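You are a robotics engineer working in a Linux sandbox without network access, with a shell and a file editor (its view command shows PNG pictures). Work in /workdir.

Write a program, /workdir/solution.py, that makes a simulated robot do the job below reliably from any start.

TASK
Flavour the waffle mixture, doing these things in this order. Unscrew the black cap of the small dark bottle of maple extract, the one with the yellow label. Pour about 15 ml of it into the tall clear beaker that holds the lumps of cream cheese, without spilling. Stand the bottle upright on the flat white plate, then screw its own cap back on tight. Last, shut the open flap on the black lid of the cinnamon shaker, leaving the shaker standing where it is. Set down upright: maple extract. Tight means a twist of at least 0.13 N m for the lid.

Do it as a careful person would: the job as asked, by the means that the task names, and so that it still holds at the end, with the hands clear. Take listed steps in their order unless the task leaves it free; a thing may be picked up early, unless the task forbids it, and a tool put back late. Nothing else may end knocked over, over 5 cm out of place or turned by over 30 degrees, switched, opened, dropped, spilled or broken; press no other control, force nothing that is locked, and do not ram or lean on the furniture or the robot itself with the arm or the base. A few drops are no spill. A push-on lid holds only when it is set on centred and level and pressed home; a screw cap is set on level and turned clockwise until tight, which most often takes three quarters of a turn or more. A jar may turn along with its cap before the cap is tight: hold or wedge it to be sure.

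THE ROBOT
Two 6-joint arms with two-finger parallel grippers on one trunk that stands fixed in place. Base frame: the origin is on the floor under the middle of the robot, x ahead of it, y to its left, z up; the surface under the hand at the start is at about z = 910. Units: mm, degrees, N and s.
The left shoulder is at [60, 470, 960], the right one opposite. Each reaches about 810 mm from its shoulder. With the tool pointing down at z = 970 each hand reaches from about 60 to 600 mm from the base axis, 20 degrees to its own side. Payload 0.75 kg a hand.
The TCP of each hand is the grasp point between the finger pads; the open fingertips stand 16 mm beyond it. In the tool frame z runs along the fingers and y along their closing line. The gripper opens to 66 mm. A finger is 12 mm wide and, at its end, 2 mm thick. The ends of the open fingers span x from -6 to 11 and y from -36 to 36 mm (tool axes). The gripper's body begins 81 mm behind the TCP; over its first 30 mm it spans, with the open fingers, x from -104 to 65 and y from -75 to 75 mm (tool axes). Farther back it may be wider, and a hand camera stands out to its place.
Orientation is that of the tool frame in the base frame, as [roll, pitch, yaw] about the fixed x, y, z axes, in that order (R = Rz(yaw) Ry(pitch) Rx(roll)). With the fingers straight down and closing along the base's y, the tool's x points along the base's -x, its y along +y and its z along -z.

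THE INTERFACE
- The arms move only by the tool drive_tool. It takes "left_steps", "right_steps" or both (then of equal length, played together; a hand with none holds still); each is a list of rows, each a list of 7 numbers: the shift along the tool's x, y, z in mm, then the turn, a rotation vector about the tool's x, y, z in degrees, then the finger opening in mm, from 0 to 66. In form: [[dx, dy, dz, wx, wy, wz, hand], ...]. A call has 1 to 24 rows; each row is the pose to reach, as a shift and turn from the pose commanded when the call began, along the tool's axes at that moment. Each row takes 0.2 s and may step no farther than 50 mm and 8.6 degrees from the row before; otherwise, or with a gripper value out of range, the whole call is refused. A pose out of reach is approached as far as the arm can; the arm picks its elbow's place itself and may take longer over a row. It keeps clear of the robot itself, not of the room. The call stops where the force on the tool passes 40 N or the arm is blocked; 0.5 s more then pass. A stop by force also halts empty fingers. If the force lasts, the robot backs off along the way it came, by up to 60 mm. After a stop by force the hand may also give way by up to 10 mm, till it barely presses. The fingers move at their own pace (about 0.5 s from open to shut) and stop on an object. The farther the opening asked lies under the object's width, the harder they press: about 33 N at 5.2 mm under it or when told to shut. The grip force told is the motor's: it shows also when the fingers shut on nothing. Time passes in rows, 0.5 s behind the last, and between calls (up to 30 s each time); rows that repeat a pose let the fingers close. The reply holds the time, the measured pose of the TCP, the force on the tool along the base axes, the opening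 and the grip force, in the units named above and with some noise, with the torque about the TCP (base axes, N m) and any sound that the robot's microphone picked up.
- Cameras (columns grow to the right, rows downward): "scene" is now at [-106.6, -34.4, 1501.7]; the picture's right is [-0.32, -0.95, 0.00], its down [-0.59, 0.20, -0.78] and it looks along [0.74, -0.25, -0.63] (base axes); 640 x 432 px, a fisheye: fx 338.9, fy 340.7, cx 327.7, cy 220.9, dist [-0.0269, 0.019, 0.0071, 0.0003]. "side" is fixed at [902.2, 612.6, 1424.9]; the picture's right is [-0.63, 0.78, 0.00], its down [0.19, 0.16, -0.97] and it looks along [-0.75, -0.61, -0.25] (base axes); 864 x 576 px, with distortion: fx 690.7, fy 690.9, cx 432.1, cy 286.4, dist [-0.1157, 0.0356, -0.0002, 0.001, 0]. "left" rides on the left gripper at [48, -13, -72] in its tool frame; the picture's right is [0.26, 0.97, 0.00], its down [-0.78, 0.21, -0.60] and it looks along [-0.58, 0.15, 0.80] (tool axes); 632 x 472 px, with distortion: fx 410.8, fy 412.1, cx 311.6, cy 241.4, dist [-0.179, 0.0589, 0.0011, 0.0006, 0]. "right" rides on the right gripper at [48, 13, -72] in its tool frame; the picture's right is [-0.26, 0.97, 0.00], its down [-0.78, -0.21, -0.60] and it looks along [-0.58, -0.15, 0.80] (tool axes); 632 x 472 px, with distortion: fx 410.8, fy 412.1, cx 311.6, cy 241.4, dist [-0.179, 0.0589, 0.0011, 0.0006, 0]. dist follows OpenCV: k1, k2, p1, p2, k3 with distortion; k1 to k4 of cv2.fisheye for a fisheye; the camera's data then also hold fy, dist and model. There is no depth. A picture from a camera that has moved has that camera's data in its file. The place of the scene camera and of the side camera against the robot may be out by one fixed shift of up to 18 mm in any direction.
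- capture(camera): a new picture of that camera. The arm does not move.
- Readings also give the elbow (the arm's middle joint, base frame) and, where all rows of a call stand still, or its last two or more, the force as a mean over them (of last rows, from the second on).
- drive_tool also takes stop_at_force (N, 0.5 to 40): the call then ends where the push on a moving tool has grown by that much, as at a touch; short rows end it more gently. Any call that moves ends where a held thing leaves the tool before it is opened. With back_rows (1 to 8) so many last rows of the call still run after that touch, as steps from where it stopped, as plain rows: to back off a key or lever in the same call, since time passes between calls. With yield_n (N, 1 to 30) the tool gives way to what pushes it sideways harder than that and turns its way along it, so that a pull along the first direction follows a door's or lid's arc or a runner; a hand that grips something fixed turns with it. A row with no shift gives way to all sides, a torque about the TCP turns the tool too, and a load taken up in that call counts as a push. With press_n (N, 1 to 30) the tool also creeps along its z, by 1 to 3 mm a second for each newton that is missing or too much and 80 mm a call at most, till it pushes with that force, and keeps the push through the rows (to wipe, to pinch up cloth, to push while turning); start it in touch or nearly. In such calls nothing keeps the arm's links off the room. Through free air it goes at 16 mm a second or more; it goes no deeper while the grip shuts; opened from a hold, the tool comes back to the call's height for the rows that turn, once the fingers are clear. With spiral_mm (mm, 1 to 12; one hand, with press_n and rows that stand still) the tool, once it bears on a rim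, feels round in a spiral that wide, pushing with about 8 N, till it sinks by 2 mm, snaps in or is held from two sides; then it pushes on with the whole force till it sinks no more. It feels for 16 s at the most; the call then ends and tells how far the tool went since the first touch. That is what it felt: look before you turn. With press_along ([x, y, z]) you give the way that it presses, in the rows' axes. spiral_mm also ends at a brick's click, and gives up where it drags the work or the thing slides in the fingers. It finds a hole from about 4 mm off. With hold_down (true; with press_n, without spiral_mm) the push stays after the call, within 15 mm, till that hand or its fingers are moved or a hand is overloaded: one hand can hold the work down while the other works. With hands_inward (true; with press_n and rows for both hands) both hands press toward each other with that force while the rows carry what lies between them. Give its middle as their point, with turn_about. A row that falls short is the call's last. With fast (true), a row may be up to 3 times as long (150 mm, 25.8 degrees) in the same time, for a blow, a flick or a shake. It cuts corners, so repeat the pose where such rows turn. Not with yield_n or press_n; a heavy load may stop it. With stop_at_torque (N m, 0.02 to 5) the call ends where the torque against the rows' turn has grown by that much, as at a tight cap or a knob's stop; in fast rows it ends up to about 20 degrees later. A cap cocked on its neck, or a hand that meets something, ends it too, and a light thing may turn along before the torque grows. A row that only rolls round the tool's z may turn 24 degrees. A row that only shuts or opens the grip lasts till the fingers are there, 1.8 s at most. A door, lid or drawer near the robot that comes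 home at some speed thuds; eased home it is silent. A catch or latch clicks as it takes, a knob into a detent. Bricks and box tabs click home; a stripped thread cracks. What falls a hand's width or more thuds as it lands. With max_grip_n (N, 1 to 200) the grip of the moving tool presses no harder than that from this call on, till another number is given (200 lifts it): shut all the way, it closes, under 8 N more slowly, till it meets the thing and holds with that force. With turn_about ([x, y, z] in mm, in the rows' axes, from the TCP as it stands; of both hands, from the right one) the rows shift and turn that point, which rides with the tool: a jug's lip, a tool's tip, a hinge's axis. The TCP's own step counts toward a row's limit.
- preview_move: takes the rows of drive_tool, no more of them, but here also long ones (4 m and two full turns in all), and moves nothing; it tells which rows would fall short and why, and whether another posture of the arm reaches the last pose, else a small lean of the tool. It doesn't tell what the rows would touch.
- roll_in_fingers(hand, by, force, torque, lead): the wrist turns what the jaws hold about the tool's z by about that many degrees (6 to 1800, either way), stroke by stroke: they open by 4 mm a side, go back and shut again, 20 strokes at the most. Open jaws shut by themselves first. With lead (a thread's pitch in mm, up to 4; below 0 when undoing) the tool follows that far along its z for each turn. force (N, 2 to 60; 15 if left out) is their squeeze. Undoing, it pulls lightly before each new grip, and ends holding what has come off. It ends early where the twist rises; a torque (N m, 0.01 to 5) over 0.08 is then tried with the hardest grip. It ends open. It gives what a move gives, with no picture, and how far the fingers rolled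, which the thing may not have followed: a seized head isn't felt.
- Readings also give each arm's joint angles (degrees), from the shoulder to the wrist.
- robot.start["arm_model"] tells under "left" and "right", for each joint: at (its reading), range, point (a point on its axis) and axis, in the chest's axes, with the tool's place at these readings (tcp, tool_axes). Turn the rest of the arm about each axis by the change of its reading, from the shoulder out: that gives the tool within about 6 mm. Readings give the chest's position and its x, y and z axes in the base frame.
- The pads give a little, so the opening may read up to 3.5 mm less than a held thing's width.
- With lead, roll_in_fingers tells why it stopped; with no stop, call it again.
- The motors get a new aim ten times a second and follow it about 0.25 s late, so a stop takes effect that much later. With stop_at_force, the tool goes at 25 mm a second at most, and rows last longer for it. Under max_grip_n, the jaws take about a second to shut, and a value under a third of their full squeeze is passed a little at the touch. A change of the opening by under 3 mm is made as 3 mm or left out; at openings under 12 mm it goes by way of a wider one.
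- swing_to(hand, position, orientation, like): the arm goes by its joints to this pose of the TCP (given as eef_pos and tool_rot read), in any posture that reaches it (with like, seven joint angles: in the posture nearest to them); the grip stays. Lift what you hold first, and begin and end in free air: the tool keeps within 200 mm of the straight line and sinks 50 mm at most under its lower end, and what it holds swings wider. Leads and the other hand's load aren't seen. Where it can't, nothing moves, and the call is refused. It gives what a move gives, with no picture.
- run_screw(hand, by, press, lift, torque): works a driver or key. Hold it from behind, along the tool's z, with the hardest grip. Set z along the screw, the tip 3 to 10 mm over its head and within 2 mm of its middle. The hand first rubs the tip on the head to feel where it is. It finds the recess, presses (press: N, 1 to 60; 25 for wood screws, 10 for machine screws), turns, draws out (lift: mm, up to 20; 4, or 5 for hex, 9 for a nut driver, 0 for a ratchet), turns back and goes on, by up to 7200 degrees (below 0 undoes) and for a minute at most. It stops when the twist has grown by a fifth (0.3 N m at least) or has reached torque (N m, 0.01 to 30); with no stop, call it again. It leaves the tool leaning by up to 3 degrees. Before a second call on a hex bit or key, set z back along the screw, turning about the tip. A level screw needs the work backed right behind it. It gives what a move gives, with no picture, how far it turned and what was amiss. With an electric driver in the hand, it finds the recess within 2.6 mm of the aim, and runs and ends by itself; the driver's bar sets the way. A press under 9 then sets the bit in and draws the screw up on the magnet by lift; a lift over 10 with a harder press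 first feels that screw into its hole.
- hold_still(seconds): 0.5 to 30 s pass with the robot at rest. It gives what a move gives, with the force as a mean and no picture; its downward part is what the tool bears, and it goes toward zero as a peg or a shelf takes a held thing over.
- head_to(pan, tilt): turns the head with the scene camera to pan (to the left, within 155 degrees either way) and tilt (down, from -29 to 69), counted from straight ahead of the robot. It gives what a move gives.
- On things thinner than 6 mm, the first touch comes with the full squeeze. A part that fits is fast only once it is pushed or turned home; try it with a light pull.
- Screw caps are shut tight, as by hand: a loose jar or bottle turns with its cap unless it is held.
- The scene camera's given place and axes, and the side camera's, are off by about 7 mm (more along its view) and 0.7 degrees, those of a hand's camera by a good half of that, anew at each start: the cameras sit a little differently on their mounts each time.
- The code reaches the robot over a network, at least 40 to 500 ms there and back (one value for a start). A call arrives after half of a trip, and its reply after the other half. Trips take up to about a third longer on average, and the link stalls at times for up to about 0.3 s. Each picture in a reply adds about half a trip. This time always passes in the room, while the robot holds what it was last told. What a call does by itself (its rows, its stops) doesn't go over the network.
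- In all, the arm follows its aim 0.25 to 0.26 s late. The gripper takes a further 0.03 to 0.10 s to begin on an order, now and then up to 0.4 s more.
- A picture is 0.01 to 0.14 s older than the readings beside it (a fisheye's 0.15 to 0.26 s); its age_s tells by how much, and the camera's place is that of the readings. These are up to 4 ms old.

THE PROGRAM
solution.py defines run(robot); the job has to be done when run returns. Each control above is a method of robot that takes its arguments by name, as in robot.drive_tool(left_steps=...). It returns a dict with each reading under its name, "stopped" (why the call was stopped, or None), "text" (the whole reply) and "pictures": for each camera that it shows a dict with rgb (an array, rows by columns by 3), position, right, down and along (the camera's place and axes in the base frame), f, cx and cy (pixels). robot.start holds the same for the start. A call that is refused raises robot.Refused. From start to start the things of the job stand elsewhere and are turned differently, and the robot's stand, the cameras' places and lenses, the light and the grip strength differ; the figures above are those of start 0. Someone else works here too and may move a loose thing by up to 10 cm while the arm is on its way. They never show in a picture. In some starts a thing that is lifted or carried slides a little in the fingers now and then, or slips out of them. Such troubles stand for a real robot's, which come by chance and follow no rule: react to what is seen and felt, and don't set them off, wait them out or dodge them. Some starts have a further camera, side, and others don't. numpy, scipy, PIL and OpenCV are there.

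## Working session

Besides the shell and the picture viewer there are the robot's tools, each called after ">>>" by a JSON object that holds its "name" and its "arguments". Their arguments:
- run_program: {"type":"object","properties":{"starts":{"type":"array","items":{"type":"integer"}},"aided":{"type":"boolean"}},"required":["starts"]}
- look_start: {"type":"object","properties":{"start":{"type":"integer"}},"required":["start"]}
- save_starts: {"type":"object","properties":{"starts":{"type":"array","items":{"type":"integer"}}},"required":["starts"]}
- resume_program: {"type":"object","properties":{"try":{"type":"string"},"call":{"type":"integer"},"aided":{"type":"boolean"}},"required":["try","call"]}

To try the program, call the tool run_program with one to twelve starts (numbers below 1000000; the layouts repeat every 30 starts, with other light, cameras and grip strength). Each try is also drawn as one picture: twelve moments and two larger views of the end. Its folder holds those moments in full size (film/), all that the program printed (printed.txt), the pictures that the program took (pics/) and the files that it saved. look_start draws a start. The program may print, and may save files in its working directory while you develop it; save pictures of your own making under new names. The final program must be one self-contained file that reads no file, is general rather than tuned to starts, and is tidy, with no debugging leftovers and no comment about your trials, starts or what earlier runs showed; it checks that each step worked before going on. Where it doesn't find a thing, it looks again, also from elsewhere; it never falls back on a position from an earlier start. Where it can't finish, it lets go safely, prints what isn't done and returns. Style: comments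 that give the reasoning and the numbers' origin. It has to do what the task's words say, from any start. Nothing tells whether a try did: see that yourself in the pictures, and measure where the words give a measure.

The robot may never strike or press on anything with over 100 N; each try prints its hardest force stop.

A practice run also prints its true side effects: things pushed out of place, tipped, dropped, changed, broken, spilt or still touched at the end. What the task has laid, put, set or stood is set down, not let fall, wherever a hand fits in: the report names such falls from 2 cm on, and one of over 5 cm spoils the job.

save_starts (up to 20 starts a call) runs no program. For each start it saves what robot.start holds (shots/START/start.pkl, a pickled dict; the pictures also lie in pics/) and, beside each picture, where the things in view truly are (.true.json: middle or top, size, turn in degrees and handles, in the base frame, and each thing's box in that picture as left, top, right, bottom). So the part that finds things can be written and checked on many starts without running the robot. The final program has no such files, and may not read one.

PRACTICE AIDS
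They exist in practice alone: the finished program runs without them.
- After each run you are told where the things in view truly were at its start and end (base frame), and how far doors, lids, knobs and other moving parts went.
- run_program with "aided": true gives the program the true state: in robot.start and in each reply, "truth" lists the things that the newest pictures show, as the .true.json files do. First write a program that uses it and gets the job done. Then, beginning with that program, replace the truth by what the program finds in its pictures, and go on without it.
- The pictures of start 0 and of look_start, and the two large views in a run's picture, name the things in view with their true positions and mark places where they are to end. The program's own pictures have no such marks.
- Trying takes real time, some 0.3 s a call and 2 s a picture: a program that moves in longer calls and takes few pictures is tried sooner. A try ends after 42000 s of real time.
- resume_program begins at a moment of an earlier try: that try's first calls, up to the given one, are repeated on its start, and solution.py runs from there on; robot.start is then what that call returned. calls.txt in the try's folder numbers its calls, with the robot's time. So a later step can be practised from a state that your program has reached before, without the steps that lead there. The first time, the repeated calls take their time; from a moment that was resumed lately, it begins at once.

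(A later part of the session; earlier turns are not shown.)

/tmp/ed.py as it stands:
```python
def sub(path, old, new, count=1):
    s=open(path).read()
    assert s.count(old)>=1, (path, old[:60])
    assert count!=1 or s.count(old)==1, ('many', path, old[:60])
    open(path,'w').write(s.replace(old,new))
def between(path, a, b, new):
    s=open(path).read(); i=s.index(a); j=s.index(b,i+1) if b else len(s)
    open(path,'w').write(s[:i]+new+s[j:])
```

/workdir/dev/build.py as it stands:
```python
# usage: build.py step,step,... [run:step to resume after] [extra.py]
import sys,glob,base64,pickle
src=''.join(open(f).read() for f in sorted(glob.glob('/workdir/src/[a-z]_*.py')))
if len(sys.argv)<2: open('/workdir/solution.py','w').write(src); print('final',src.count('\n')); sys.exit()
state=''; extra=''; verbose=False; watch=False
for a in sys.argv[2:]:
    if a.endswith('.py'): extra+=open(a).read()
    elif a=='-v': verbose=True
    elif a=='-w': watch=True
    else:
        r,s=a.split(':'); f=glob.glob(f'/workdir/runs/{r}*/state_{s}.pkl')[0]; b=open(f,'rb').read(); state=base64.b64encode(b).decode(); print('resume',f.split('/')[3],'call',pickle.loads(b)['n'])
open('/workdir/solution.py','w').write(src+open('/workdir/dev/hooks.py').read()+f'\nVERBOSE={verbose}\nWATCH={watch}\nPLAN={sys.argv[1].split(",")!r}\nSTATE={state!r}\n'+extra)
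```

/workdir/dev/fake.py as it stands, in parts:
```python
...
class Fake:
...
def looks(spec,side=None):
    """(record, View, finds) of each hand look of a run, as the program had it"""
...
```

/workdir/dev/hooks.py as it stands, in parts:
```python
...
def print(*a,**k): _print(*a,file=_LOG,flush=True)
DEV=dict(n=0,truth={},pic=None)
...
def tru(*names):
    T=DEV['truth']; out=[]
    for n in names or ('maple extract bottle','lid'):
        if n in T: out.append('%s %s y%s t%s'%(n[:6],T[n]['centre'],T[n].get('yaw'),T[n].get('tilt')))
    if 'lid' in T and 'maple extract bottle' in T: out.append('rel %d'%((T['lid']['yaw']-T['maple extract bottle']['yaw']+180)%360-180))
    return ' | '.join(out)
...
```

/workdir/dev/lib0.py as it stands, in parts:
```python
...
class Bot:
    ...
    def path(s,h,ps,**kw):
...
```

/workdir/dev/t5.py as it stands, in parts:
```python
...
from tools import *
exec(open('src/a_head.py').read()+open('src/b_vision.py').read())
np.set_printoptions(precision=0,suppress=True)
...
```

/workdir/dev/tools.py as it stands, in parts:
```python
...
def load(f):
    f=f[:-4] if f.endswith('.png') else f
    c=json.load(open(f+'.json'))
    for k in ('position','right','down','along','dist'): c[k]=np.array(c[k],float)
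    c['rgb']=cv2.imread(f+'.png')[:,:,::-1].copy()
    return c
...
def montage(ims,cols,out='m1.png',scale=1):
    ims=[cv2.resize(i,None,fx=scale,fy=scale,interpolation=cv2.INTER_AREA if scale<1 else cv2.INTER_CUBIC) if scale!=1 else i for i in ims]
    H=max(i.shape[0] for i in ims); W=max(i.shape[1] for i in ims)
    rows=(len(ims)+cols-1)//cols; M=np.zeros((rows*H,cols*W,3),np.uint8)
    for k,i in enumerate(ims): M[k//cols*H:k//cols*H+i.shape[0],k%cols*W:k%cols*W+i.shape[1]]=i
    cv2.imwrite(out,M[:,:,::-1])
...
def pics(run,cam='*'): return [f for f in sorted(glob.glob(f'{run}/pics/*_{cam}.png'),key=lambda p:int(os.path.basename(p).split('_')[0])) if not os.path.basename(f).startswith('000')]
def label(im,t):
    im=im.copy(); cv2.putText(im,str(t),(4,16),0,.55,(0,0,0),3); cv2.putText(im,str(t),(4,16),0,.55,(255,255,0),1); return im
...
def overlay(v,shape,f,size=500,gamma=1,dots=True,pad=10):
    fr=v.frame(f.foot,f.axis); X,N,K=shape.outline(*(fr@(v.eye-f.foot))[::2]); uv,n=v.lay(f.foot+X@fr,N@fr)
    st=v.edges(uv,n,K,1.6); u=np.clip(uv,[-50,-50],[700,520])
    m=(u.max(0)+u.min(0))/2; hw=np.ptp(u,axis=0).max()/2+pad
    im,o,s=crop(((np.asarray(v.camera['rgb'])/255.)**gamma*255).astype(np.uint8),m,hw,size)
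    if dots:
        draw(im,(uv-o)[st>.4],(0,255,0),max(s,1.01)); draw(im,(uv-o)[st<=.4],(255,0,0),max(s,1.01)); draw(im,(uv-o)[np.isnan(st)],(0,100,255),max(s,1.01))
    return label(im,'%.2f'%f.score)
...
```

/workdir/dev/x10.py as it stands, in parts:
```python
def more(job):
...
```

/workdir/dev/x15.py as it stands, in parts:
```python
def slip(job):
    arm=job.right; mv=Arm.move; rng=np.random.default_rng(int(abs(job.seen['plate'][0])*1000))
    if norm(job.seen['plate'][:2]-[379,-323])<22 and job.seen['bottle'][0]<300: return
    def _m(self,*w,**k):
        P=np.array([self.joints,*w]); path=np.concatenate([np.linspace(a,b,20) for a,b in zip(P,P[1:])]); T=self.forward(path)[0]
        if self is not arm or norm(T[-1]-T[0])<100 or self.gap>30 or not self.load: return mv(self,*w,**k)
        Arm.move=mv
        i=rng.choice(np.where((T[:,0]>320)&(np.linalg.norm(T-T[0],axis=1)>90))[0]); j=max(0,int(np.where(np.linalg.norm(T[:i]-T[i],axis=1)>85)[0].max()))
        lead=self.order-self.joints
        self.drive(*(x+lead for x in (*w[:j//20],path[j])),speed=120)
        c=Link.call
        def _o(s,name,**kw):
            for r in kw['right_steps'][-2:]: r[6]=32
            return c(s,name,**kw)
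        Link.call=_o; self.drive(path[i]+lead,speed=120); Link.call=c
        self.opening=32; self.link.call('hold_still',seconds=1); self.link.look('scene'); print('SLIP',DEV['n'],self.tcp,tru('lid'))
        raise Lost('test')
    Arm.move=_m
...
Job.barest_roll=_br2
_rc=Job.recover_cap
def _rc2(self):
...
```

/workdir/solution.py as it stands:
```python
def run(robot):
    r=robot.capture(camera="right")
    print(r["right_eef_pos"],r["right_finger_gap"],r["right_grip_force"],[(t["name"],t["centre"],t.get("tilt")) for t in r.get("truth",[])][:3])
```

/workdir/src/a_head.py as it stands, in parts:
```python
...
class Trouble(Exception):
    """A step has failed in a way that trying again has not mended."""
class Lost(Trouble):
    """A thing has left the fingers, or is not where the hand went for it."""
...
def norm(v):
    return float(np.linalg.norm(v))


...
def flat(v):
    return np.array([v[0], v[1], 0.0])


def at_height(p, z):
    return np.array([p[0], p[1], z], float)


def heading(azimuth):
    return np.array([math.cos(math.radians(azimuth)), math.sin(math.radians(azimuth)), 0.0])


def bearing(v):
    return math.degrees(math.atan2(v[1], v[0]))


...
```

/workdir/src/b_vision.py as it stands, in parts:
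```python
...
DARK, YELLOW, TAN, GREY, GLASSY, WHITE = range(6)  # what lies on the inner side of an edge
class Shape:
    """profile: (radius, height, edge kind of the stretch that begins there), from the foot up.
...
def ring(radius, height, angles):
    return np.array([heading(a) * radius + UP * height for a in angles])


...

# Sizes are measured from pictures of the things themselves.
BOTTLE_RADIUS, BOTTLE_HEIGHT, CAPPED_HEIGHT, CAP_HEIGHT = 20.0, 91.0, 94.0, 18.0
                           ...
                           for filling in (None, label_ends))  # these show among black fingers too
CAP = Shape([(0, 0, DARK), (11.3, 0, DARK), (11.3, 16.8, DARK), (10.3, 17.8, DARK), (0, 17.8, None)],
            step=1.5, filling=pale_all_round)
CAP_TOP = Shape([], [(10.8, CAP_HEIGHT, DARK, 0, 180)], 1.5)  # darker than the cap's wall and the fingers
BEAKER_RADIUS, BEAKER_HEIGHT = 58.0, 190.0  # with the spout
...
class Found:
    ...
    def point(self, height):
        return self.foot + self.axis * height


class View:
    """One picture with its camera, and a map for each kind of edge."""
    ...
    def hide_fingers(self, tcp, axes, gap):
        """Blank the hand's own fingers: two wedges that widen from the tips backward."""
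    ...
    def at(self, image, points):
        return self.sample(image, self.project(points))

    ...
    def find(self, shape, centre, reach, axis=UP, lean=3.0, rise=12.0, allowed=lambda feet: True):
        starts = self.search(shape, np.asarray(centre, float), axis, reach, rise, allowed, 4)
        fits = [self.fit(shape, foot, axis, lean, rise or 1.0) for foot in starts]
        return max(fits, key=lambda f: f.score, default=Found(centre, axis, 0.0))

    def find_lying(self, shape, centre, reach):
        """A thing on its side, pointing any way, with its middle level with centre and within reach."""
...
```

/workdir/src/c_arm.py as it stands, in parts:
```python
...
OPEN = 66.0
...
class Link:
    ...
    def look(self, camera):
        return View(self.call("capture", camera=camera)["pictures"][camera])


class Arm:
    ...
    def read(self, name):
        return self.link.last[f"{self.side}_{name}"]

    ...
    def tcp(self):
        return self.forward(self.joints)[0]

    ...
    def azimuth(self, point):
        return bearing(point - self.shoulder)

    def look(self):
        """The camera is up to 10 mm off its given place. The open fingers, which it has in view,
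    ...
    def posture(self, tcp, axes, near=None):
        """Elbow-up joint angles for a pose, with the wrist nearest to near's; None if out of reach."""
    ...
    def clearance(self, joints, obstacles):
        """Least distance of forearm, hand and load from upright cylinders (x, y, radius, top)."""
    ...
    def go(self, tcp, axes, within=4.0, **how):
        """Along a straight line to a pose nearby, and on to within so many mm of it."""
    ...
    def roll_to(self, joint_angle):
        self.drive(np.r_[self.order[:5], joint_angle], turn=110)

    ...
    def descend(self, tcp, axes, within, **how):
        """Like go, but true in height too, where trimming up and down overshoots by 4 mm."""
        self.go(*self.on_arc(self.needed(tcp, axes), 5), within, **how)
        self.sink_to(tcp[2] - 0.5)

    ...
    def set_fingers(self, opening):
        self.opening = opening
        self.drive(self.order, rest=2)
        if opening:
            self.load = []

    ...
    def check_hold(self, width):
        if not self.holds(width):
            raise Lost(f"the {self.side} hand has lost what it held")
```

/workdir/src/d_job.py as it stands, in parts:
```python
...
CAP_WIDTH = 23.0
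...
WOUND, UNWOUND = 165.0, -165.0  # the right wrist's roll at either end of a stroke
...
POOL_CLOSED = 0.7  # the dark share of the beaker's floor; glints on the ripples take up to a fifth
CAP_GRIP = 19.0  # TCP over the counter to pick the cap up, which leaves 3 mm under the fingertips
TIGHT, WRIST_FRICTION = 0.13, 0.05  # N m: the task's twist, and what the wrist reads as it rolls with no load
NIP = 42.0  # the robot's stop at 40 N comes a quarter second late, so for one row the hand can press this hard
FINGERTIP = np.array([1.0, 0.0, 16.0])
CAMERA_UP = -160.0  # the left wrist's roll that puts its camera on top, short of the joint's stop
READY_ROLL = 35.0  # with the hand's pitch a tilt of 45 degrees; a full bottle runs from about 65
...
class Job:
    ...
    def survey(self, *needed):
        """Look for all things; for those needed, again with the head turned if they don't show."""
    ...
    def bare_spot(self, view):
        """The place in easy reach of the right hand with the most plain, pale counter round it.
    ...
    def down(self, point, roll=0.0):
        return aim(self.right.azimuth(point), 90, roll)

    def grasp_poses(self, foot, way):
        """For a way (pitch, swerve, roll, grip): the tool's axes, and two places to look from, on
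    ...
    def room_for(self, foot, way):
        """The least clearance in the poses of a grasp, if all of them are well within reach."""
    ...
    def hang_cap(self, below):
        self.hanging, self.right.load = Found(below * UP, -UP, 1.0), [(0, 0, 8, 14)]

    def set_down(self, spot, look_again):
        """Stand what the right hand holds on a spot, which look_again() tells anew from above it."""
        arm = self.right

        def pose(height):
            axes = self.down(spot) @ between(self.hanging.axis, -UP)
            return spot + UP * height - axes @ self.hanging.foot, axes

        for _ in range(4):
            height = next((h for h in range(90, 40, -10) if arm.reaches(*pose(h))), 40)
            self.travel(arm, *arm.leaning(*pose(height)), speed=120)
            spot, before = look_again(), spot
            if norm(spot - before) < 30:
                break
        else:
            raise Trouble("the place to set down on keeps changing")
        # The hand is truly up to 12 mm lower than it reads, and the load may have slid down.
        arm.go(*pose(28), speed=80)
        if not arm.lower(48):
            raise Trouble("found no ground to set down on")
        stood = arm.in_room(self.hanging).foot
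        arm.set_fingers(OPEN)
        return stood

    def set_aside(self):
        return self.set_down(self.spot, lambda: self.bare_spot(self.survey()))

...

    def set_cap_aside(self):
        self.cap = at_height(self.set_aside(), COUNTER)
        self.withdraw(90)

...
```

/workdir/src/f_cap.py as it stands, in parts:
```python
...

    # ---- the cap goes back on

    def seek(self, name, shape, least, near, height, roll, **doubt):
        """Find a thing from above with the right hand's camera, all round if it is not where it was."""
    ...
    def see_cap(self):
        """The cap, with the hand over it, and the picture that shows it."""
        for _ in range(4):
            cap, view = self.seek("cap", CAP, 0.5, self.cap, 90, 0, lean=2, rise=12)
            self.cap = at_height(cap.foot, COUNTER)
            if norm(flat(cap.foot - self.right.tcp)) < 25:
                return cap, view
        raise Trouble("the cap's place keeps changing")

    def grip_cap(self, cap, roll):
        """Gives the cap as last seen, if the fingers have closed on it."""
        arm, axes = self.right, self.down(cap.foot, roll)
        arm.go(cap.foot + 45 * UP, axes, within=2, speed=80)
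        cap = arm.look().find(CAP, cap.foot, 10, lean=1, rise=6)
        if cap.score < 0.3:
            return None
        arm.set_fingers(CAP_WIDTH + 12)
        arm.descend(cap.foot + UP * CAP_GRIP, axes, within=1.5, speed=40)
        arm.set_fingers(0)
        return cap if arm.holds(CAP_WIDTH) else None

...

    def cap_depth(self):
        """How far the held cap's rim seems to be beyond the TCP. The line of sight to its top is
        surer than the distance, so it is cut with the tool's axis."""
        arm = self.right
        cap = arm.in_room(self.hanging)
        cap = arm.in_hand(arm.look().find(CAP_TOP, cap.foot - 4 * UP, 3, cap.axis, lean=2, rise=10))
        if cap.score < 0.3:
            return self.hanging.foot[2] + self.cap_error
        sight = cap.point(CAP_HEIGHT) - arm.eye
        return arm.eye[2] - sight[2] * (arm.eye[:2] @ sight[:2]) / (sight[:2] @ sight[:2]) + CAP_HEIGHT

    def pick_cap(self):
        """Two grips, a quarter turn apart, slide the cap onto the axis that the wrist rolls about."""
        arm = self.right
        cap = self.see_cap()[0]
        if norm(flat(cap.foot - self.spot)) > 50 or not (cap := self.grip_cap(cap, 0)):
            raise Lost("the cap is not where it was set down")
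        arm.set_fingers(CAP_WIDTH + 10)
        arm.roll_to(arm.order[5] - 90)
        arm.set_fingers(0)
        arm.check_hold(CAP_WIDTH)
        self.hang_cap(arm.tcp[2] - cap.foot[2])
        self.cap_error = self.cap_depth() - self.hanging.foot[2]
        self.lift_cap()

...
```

View /workdir/m1.png

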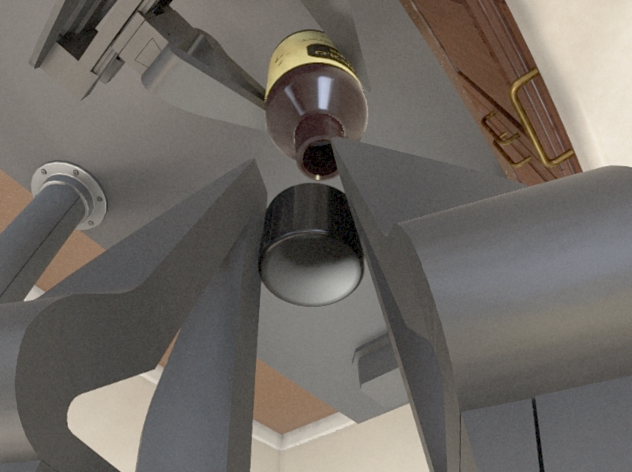

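```bash
cd /workdir; python3 dev/build.py; cat > dev/t43.py <<'E'
import sys; sys.path[:0]=['/workdir/dev','/workdir']
from tools import *
import solution as S
ims=[]
for s_ in (34,35,36,44,51,37,43,50,53,59):
    run=f'/workdir/runs/077_start{s_}'
    C,F=pickle.load(open(run+'/log.pkl','rb')); L={l['n']:l for l in pickle.load(open(run+'/looks.pkl','rb'))}
    for (n,cam),sh,cen,foot,ax,s in [f for f in F if f[1]=='CAP'][-2:]:
        l=L[n]; f=min(pics(run,'right'),key=lambda f:np.linalg.norm(json.load(open(f[:-4]+'.json'))['position']-l['pos']))
        v=S.View(load(f)); v.eye,v.axes=l['eye'],l['vaxes']
        ims.append(label(overlay(v,S.CAP,S.Found(foot,ax,s),200,gamma=.45,dots=False),'        %d'%s_))
montage(ims[0::2]+ims[1::2],10,'/workdir/m1.png',.9)
E
python3 dev/t43.py
```

```text
final 1779
```

View /workdir/m1.png

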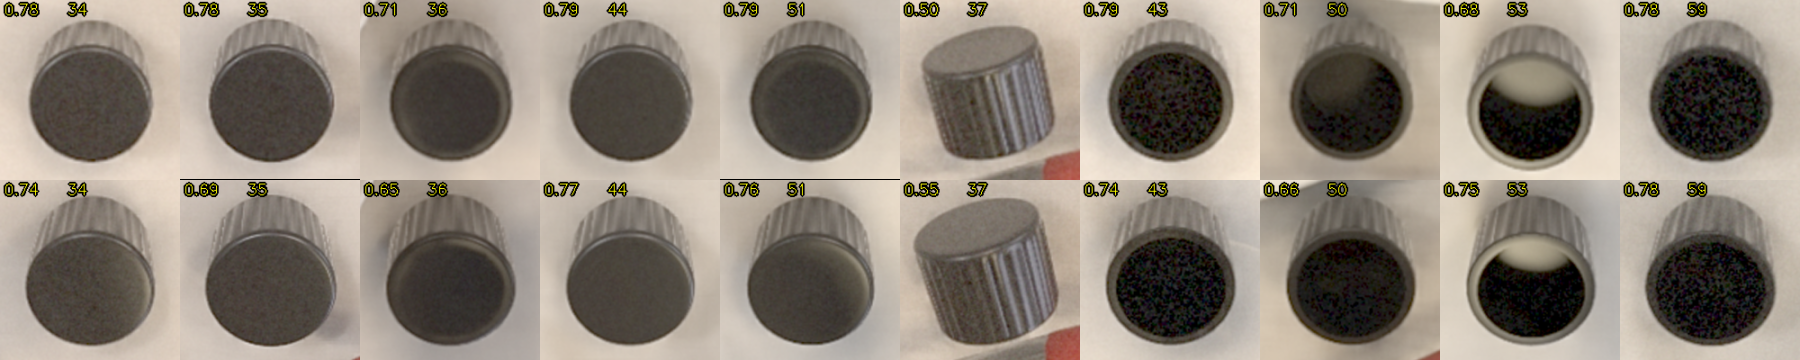

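```bash
cd /workdir; cat > dev/t44.py <<'E'
import sys; sys.path[:0]=['/workdir/dev','/workdir']
from tools import *
import solution as S,time
from solution import UP,ring
BARE=S.Shape([(0,0,0),(11.3,0,0),(11.3,16.8,0),(10.3,17.8,0),(0,17.8,None)],step=1.5)
rows=[]
for run in sorted(glob.glob('/workdir/runs/07[057]_*')):
    C,F=pickle.load(open(run+'/log.pkl','rb')); L={l['n']:l for l in pickle.load(open(run+'/looks.pkl','rb'))}
    for (n,cam),sh,cen,foot,ax,s in [f for f in F if f[1]=='CAP' and f[5]>.45][-2:]:
        l=L[n]; f=min(pics(run,'right'),key=lambda f:np.linalg.norm(json.load(open(f[:-4]+'.json'))['position']-l['pos']))
        if l['tcp'][2]<980: continue
        v=S.View(load(f)); v.eye,v.axes=l['eye'],l['vaxes']; v.hide_fingers(l['tcp'],l['axes'],l['gap'])
        inner=v.at(v.light,foot+np.vstack([ring(r,18,range(0,360,15)) for r in (3,5,7)]))
        rim=v.at(v.light,foot+ring(10,18,range(0,360,10)))
        t=time.time(); ly=v.find_lying(BARE,foot+11*UP,8)
        tr=l['truth'].get('lid',{})
        rows.append((tr.get('tilt'),run[-11:],round(s,2),round(ly.score,2),round(float(np.nanpercentile(inner,25)),3),round(float(np.nanpercentile(inner,25)/np.nanmedian(rim)),2),round(S.bearing(ly.axis)),round(time.time()-t,1)))
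for r in rows:
    if '077' in r[1] or r[1].startswith('77'): print(r)
o=np.array([r[2:6] for r in rows if not r[1].lstrip('/0').startswith('77')]); print(o.min(0),o.max(0),(o[:,0]-o[:,1]).min(),len(o))
E
python3 dev/t44.py; cat dev/fake.py | head -30
```

```text
(0, '077_start34', 0.78, 0.63, 0.074, 0.85, -1, 0.2)
(0, '077_start35', 0.78, 0.61, 0.066, 0.86, -1, 0.2)
(0, '077_start36', 0.71, 0.6, 0.043, 0.48, 1, 0.2)
(90, '077_start37', 0.5, 0.74, 0.091, 0.38, 178, 0.2)
(180, '077_start43', 0.79, 0.7, 0.008, 0.1, 1, 0.2)
(0, '077_start44', 0.79, 0.58, 0.077, 0.91, -166, 0.2)
(1, '077_start50', 0.71, 0.64, 0.008, 0.1, 0, 0.2)
(0, '077_start51', 0.79, 0.63, 0.047, 0.58, -14, 0.2)
(180, '077_start53', 0.68, 0.62, 0.003, 0.02, 44, 0.2)
(180, '077_start59', 0.78, 0.7, 0.007, 0.12, -74, 0.2)
[0.77  0.58  0.048 0.76 ] [0.82 0.7  0.1  0.92] 0.12 24
import sys,pickle; sys.path.insert(0,'/workdir/dev')
from tools import *
import glob as _g
def source(): return ''.join(open(f).read() for f in sorted(_g.glob('/workdir/src/[a-z]_*.py')))
exec(source())
np.set_printoptions(precision=1,suppress=True,linewidth=200)
class Fake:
    def __init__(s,n): s.start=pickle.load(open(f'/workdir/shots/{n}/start.pkl','rb'))
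def shots(run,side):
    """(call number, View, tcp, axes, gap) of each hand picture that a find used"""
    run=_g.glob(f'/workdir/runs/{run}*')[0]; C,F=pickle.load(open(run+'/log.pkl','rb'))
    for f in pics(run,side):
        c=load(f); p0,R0=handpose(c,side)
        def pose(r): return np.array(r[side+'_eef_pos']),Rotation.from_euler('xyz',r[side+'_tool_rot'],degrees=True).as_matrix(),r[side+'_finger_gap']
        ns=sorted({x[0][0] for x in F if x[0][1]==side})
        cand=[(n,pose([r for m,_,r in C if m<n][-1])) for n in ns if any(m<n for m,_,_ in C)]
        n,(p,R,g)=min(cand,key=lambda x:norm(x[1][0]-p0)+100*norm(x[1][1]-R0))
        if norm(p-p0)<5: yield n,View(c),p,R,g,f

def looks(spec,side=None):
    """(record, View, finds) of each hand look of a run, as the program had it"""
    a=spec.split('s'); run=_g.glob(f'/workdir/runs/{int(a[0]):03d}_start'+(a[1] if len(a)>1 else '*'))[0]
    C,F=pickle.load(open(run+'/log.pkl','rb')); L=pickle.load(open(run+'/looks.pkl','rb'))
    for sd in [side] if side else ['right','left']:
        fs=pics(run,sd); k=0
        for l in [l for l in L if l['side']==sd]:
            while norm(np.array(json.load(open(fs[k][:-4]+'.json'))['position'])-l['pos'])>.11: k+=1
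            v=View(load(fs[k])); k+=1; v.eye,v.axes=l['eye'],l['vaxes']; v.hide_fingers(l['tcp'],l['axes'],l['gap'])
            yield l,v,[f for f in F if f[0][0]==l['n']]
```

```bash
cd /workdir; cat > dev/t45.py <<'E'
exec(open('/workdir/dev/fake.py').read())
j=Job(Fake(0)); a=j.right; j.seen=dict(beaker=np.array([400,40,910.]),shaker=np.array([380,180,910.]))
for r in (320,360,400,440,485):
    foot=at_height(a.shoulder+r*heading(-20),910)
    for p in (50,55,120):
        axes,pl=j.grasp_poses(foot,(p,0,0,23))
        qs=[a.posture(t,axes,j.home[a]) for t in (pl[2]-26*axes[:,2],pl[2],pl[2]+50*UP,pl[2]+90*UP)]
        print(r,p,[None if q is None else (int(q[2]),int(q[4])) for q in qs], None if qs[1] is None else round(float(a.clearance(qs[1],[(9200,0,9000,910)])[0]),1), np.round(min((pl[2]+axes@h[:3])[2]-h[3] for h in HAND)-910))
E
python3 dev/t45.py
```

```text
320 50 [(148, 20), (147, 14), (141, 26), (135, 35)] 3.7 29.0
320 55 [(143, 27), (144, 21), (137, 33), (131, 42)] 3.9 38.0
320 120 [(90, 101), (95, 96), (90, 104), (84, 111)] 6.0 45.0
360 50 [(141, 18), (140, 12), (134, 24), (129, 33)] 3.7 29.0
360 55 [(137, 25), (136, 20), (131, 31), (125, 40)] 3.8 38.0
360 120 [(78, 105), (84, 100), (78, 108), (72, 115)] 6.0 45.0
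400 50 [(134, 17), (133, 13), (127, 24), (122, 32)] 3.7 29.0
400 55 [(129, 25), (129, 20), (123, 31), (118, 39)] 3.9 38.0
400 120 [(63, 111), (71, 105), (65, 114), (58, 121)] 6.0 45.0
440 50 [(126, 17), (125, 14), (120, 24), (114, 32)] 3.7 29.0
440 55 [(122, 25), (121, 22), (115, 32), (110, 39)] 3.9 38.0
440 120 [(43, 120), (54, 113), (46, 122), None] 6.0 45.0
485 50 [(117, 19), (115, 16), (110, 26), (105, 33)] 3.7 29.0
485 55 [(112, 27), (111, 24), (106, 33), (100, 41)] 3.9 38.0
485 120 [None, None, None, None] None 45.0
```

```bash
cd /workdir; cat > /tmp/e2.py <<'E'
exec(open('/tmp/ed.py').read())
between('src/b_vision.py','CAP = Shape([(0, 0, DARK), (11.3, 0','CAP_TOP =','''CAP, LONE_CAP = (Shape([(0, 0, DARK), (11.3, 0, DARK), (11.3, 16.8, DARK), (10.3, 17.8, DARK), (0, 17.8, None)],
                       step=1.5, filling=filling) for filling in (None, pale_all_round))
''')
sub('src/b_vision.py','''# Sizes are measured from pictures of the things themselves.''','''def shows_hollow(view, cap):
    """The inside of a cap has about a tenth of its rim's brightness; its top has half or more."""
    inner = np.vstack([ring(radius, CAP_HEIGHT, range(0, 360, 15)) for radius in (3, 5, 7)])
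    rim = ring(10, CAP_HEIGHT, range(0, 360, 10))
    inner, rim = (view.at(view.light, cap.foot + points) for points in (inner, rim))
    return np.nanpercentile(inner, 25) < 0.27 * np.nanmedian(rim)


# Sizes are measured from pictures of the things themselves.''')
sub('src/d_job.py','''CAP_GRIP = 19.0  # TCP over the counter to pick the cap up, which leaves 3 mm under the fingertips
''','''CAP_GRIP = 19.0  # TCP over the counter to pick the cap up, which leaves 3 mm under the fingertips
# Taken at the first pitch and set down at the second, the cap is past its balance and settles on
# its next face, while the gripper's body stays 35 mm over the counter.
TIPPING = (53.0, 123.0)
''')
sub('src/d_job.py','''    def set_down(self, spot, look_again):''','''    def set_down(self, spot, look_again, pitch=90, swerve=0):''')
sub('src/d_job.py','''            axes = self.down(spot) @ between(self.hanging.axis, -UP)''','''            axes = aim(arm.azimuth(spot) + swerve, pitch) @ between(self.hanging.axis, -UP)''')
sub('src/d_job.py','''    def set_aside(self):
        return self.set_down(self.spot, lambda: self.bare_spot(self.survey()))''','''    def set_aside(self, **slant):
        return self.set_down(self.spot, lambda: self.bare_spot(self.survey()), **slant)''')
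sub('src/d_job.py','''    def set_cap_aside(self):
        self.cap = at_height(self.set_aside(), COUNTER)''','''    def set_cap_aside(self, **slant):
        self.cap = at_height(self.set_aside(**slant), COUNTER)''')
sub('src/f_cap.py','''self.seek("cap", CAP, 0.5, self.cap''','''self.seek("cap", LONE_CAP, 0.45, self.cap''')
sub('src/f_cap.py','''    # ---- the cap goes back on
''','''    # ---- the cap on the counter
''')
between('src/f_cap.py','    def grip_cap(self','    def cap_depth','''    def grip_cap(self, cap, way):
        """Close the fingers on it. They open only a little, to fit between things."""
        arm = self.right
        axes, (_, _, grasp, _) = self.grasp_poses(cap.point(CAP.middle) - CAP.middle * UP, way)
        arm.go(grasp - 26 * axes[:, 2], axes, within=2, speed=80)
        doubt = 6 if way[0] == 90 else 14  # the arm's errors change with the wrist's posture
        seen = arm.look().find(CAP, cap.foot, doubt + 4, cap.axis, lean=1, rise=doubt)
        if seen.score < 0.4:
            raise Lost("the cap is not between the right hand's fingers")
        grasp = grasp + seen.foot - cap.foot
        arm.set_fingers(CAP_WIDTH + 12)
        arm.descend(grasp, axes, within=1.5, speed=40)
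        arm.set_fingers(0)
        arm.check_hold(CAP_WIDTH)
        self.hang_cap(way[3] + arm.tcp[2] - grasp[2])

    def lift_cap(self):
        arm = self.right
        arm.go(arm.tcp + 20 * UP, arm.axes, within=10, speed=50)
        arm.go(arm.tcp + 50 * UP, arm.axes, within=10, speed=80)
        arm.check_hold(CAP_WIDTH)

    def barest_roll(self, foot, view, rolls):
        """The roll that keeps the hand off tall things and has plain, pale ground under the fingertips."""
        tips = np.array([(x, side * y, 0) for x in range(-8, 14, 3) for side in (-1, 1) for y in range(19, 29, 3)])
        rolls = [roll for roll in rolls if abs(roll) <= WOUND and self.room_for(foot, (90, 0, roll, CAP_GRIP)) > 5]
        if not rolls:
            raise Trouble("no room or reach to take the cap")
        light = [view.at(view.light, foot + tips @ self.down(foot, roll).T) for roll in rolls]
        return rolls[np.argmax(np.percentile(np.nan_to_num(light, nan=0.6), 10, axis=1) - np.abs(rolls) / 2000)]

    def right_cap(self):
        """One step toward having the cap top up on the bare spot; tells if it is so already. It is
        first brought there, if lying then with its axis the way it is tipped, and then tipped."""
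        standing, view = self.see_cap()
        lying = view.find_lying(CAP, standing.point(CAP_WIDTH / 2), 8)
        cap = max(standing, lying, key=lambda found: found.score)
        room, swerve = max((min(self.room_for(self.spot, (pitch, swerve, 0, CAP_GRIP)) for pitch in TIPPING), swerve)
                           for swerve in range(-90, 91, 30))
        along = (self.right.azimuth(cap.foot) - bearing(cap.axis) + 90) % 180 - 90  # the roll to close across it
        if norm(flat(cap.foot - self.spot)) > 40 or (cap is lying and abs((along + swerve + 90) % 180 - 90) > 25):
            rolls = along + np.array([-180, 0, 180]) if cap is lying else range(-180, 180, 15)
            way, pitch = (90, 0, self.barest_roll(standing.foot, view, rolls), CAP_GRIP), 90
        elif cap is standing and not shows_hollow(view, cap):
            return True
        elif room > 5:
            way, pitch = (TIPPING[0], swerve, 0, CAP_GRIP + 3), TIPPING[1]
        else:
            raise Trouble("no room or reach to turn the cap over")
        self.grip_cap(cap, way)
        self.lift_cap()
        self.set_cap_aside(pitch=pitch, swerve=swerve)
        return False

    def recover_cap(self):
        """A cap that has slipped out lies under the place where the hand stopped, any way up."""
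        self.cap = at_height(self.right.tcp, COUNTER)
        for _ in range(10):
            self.right.set_fingers(OPEN)
            try:
                if self.right_cap():
                    return
            except Lost:
                self.cap = at_height(self.right.tcp, COUNTER)
        raise Trouble("cannot stand the dropped cap up")

    # ---- the cap goes back on

''')
between('src/f_cap.py','        cap = self.see_cap()[0]','        self.cap_error = self.cap_depth()','''        cap = self.see_cap()[0]
        if norm(flat(cap.foot - self.spot)) > 50:
            raise Lost("the cap is not where it was set down")
        self.grip_cap(cap, (90, 0, 0, CAP_GRIP))
        arm.set_fingers(CAP_WIDTH + 10)
        arm.roll_to(arm.order[5] - 90)
        arm.set_fingers(0)
        arm.check_hold(CAP_WIDTH)
        self.hang_cap(self.hanging.foot[2])
''')
sub('src/f_cap.py','''        axes, (_, _, grasp, _) = self.grasp_poses(cap.point''','''        axes, (_, _, grasp, _) = self.grasp_poses(cap.point''')
sub('dev/x15.py','''_rc=Job.recover_cap''','''_rt=Job.right_cap
def _rt2(self):
    r=_rt(self); self.link.look('right'); print('STEP',DEV['n'],r,tru('lid')); return r
Job.right_cap=_rt2
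_gc=Job.grip_cap
def _gc2(self,c,w):
    print('   GRIP',np.round(w),c.axis); return _gc(self,c,w)
Job.grip_cap=_gc2
_rc=Job.recover_cap''')
sub('dev/x15.py',"""    if norm(job.seen['plate'][:2]-[379,-323])<22 and job.seen['bottle'][0]<300: return
""","")
E
python3 /tmp/e2.py; grep -n "def set_fingers" -A6 src/c_arm.py; python3 dev/build.py; awk 'length>120{print FNR": "length}' solution.py; cat > dev/t45.py <<'E'
exec(open('/workdir/dev/fake.py').read())
import time
j=Job(Fake(0)); a=j.right; j.seen=dict(beaker=np.array([400,40,910.]),shaker=np.array([380,180,910.]))
for spot,pl in (((410,-625),(350,-330)),((385,-402),(335,-230)),((530,-420),(552,-226)),((455,-473),(421,-250)),((380,-680),(340,-251)),((540,-463),(480,-280))):
  for st in (None,np.array([*pl,917.])):
    j.stood=st; foot=np.array([*spot,910.]); t=time.time()
    print(spot,st is not None,[round(min(j.room_for(foot,(p,s,0,CAP_GRIP)) for p in TIPPING),0) for s in range(-90,91,30)],round(time.time()-t,1))
E
python3 dev/t45.py | sed 's/np.float64//g'
```

```text
360:    def set_fingers(self, opening):
361-        self.opening = opening
362-        self.drive(self.order, rest=2)
363-        if opening:
364-            self.load = []
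365-
366-    def holds(self, width):
final 1817
(410, -625) False [(384.0), (362.0), (412.0), -inf, (503.0), (465.0), (440.0)] 0.1
(410, -625) True [(123.0), (73.0), (107.0), -inf, (206.0), (186.0), (150.0)] 0.1
(385, -402) False [(151.0), (224.0), (290.0), (295.0), (263.0), (208.0), (205.0)] 0.1
(385, -402) True [(-12.0), (15.0), (56.0), (92.0), (66.0), (50.0), (-12.0)] 0.1
(530, -420) False [(180.0), -inf, -inf, -inf, -inf, -inf, (238.0)] 0.2
(530, -420) True [(-1.0), -inf, -inf, -inf, -inf, -inf, (13.0)] 0.2
(455, -473) False [(215.0), (239.0), (314.0), -inf, (355.0), (313.0), (274.0)] 0.1
(455, -473) True [(9.0), (38.0), (88.0), -inf, (115.0), (94.0), (36.0)] 0.1
(380, -680) False [(441.0), (416.0), (449.0), -inf, (552.0), (511.0), (486.0)] 0.1
(380, -680) True [(239.0), (203.0), (221.0), -inf, (323.0), (292.0), (271.0)] 0.1
(540, -463) False [(230.0), -inf, -inf, -inf, -inf, -inf, (286.0)] 0.2
(540, -463) True [(11.0), -inf, -inf, -inf, -inf, -inf, (19.0)] 0.2
```

```bash
cd /workdir; ls; ls src dev runs | tail -120; wc -l src/*.py solution.py
```

```text
__pycache__
dev
log.txt
m1.png
m2.png
pics
runs
shots
solution.py
src
src_bak_0100
src_bak_0140
src_bak_0700
src_bak_1030
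src_bak_1400
src_bak_1530
src_bak_1845
src_bak_2230
start0
tab.py
061_start92
061_start98
061_start99
062_start105
063_start105
064_start120
064_start122
064_start123
064_start124
064_start125
064_start126
064_start127
064_start128
064_start129
064_start130
064_start131
064_start132
065_start127
066_start133
066_start134
066_start135
066_start136
066_start137
066_start138
066_start139
066_start150
066_start151
066_start152
066_start153
066_start154
067_start133
067_start134
067_start135
067_start136
067_start137
067_start138
067_start139
067_start150
067_start151
067_start152
067_start153
067_start154
068_start151
069_start151
070_start133
070_start134
070_start135
070_start136
070_start137
070_start138
070_start139
070_start150
070_start152
070_start153
070_start154
070_start155
071_start20
071_start21
071_start22
071_start23
071_start24
071_start25
071_start26
071_start27
071_start28
071_start29
072_start24
072_start25
072_start28
072_start54
072_start84
073_start24
074_start24
075_start114
075_start50
075_start51
075_start52
075_start54
075_start55
075_start56
075_start57
075_start58
075_start59
075_start84
075_start85
076_start168
076_start169
076_start170
076_start171
076_start172
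076_start173
076_start174
076_start175
076_start176
076_start177
076_start178
076_start179
077_start168
077_start34
077_start35
077_start36
077_start37
077_start43
077_start44
077_start47
077_start50
077_start51
077_start53
077_start59
078_start168

src:
a_head.py
b_vision.py
c_arm.py
d_job.py
e_pour.py
f_cap.py
g_flap.py
h_run.py
    78 src/a_head.py
   390 src/b_vision.py
   372 src/c_arm.py
   494 src/d_job.py
   116 src/e_pour.py
   268 src/f_cap.py
    62 src/g_flap.py
    37 src/h_run.py
  1817 solution.py
  3634 total
```

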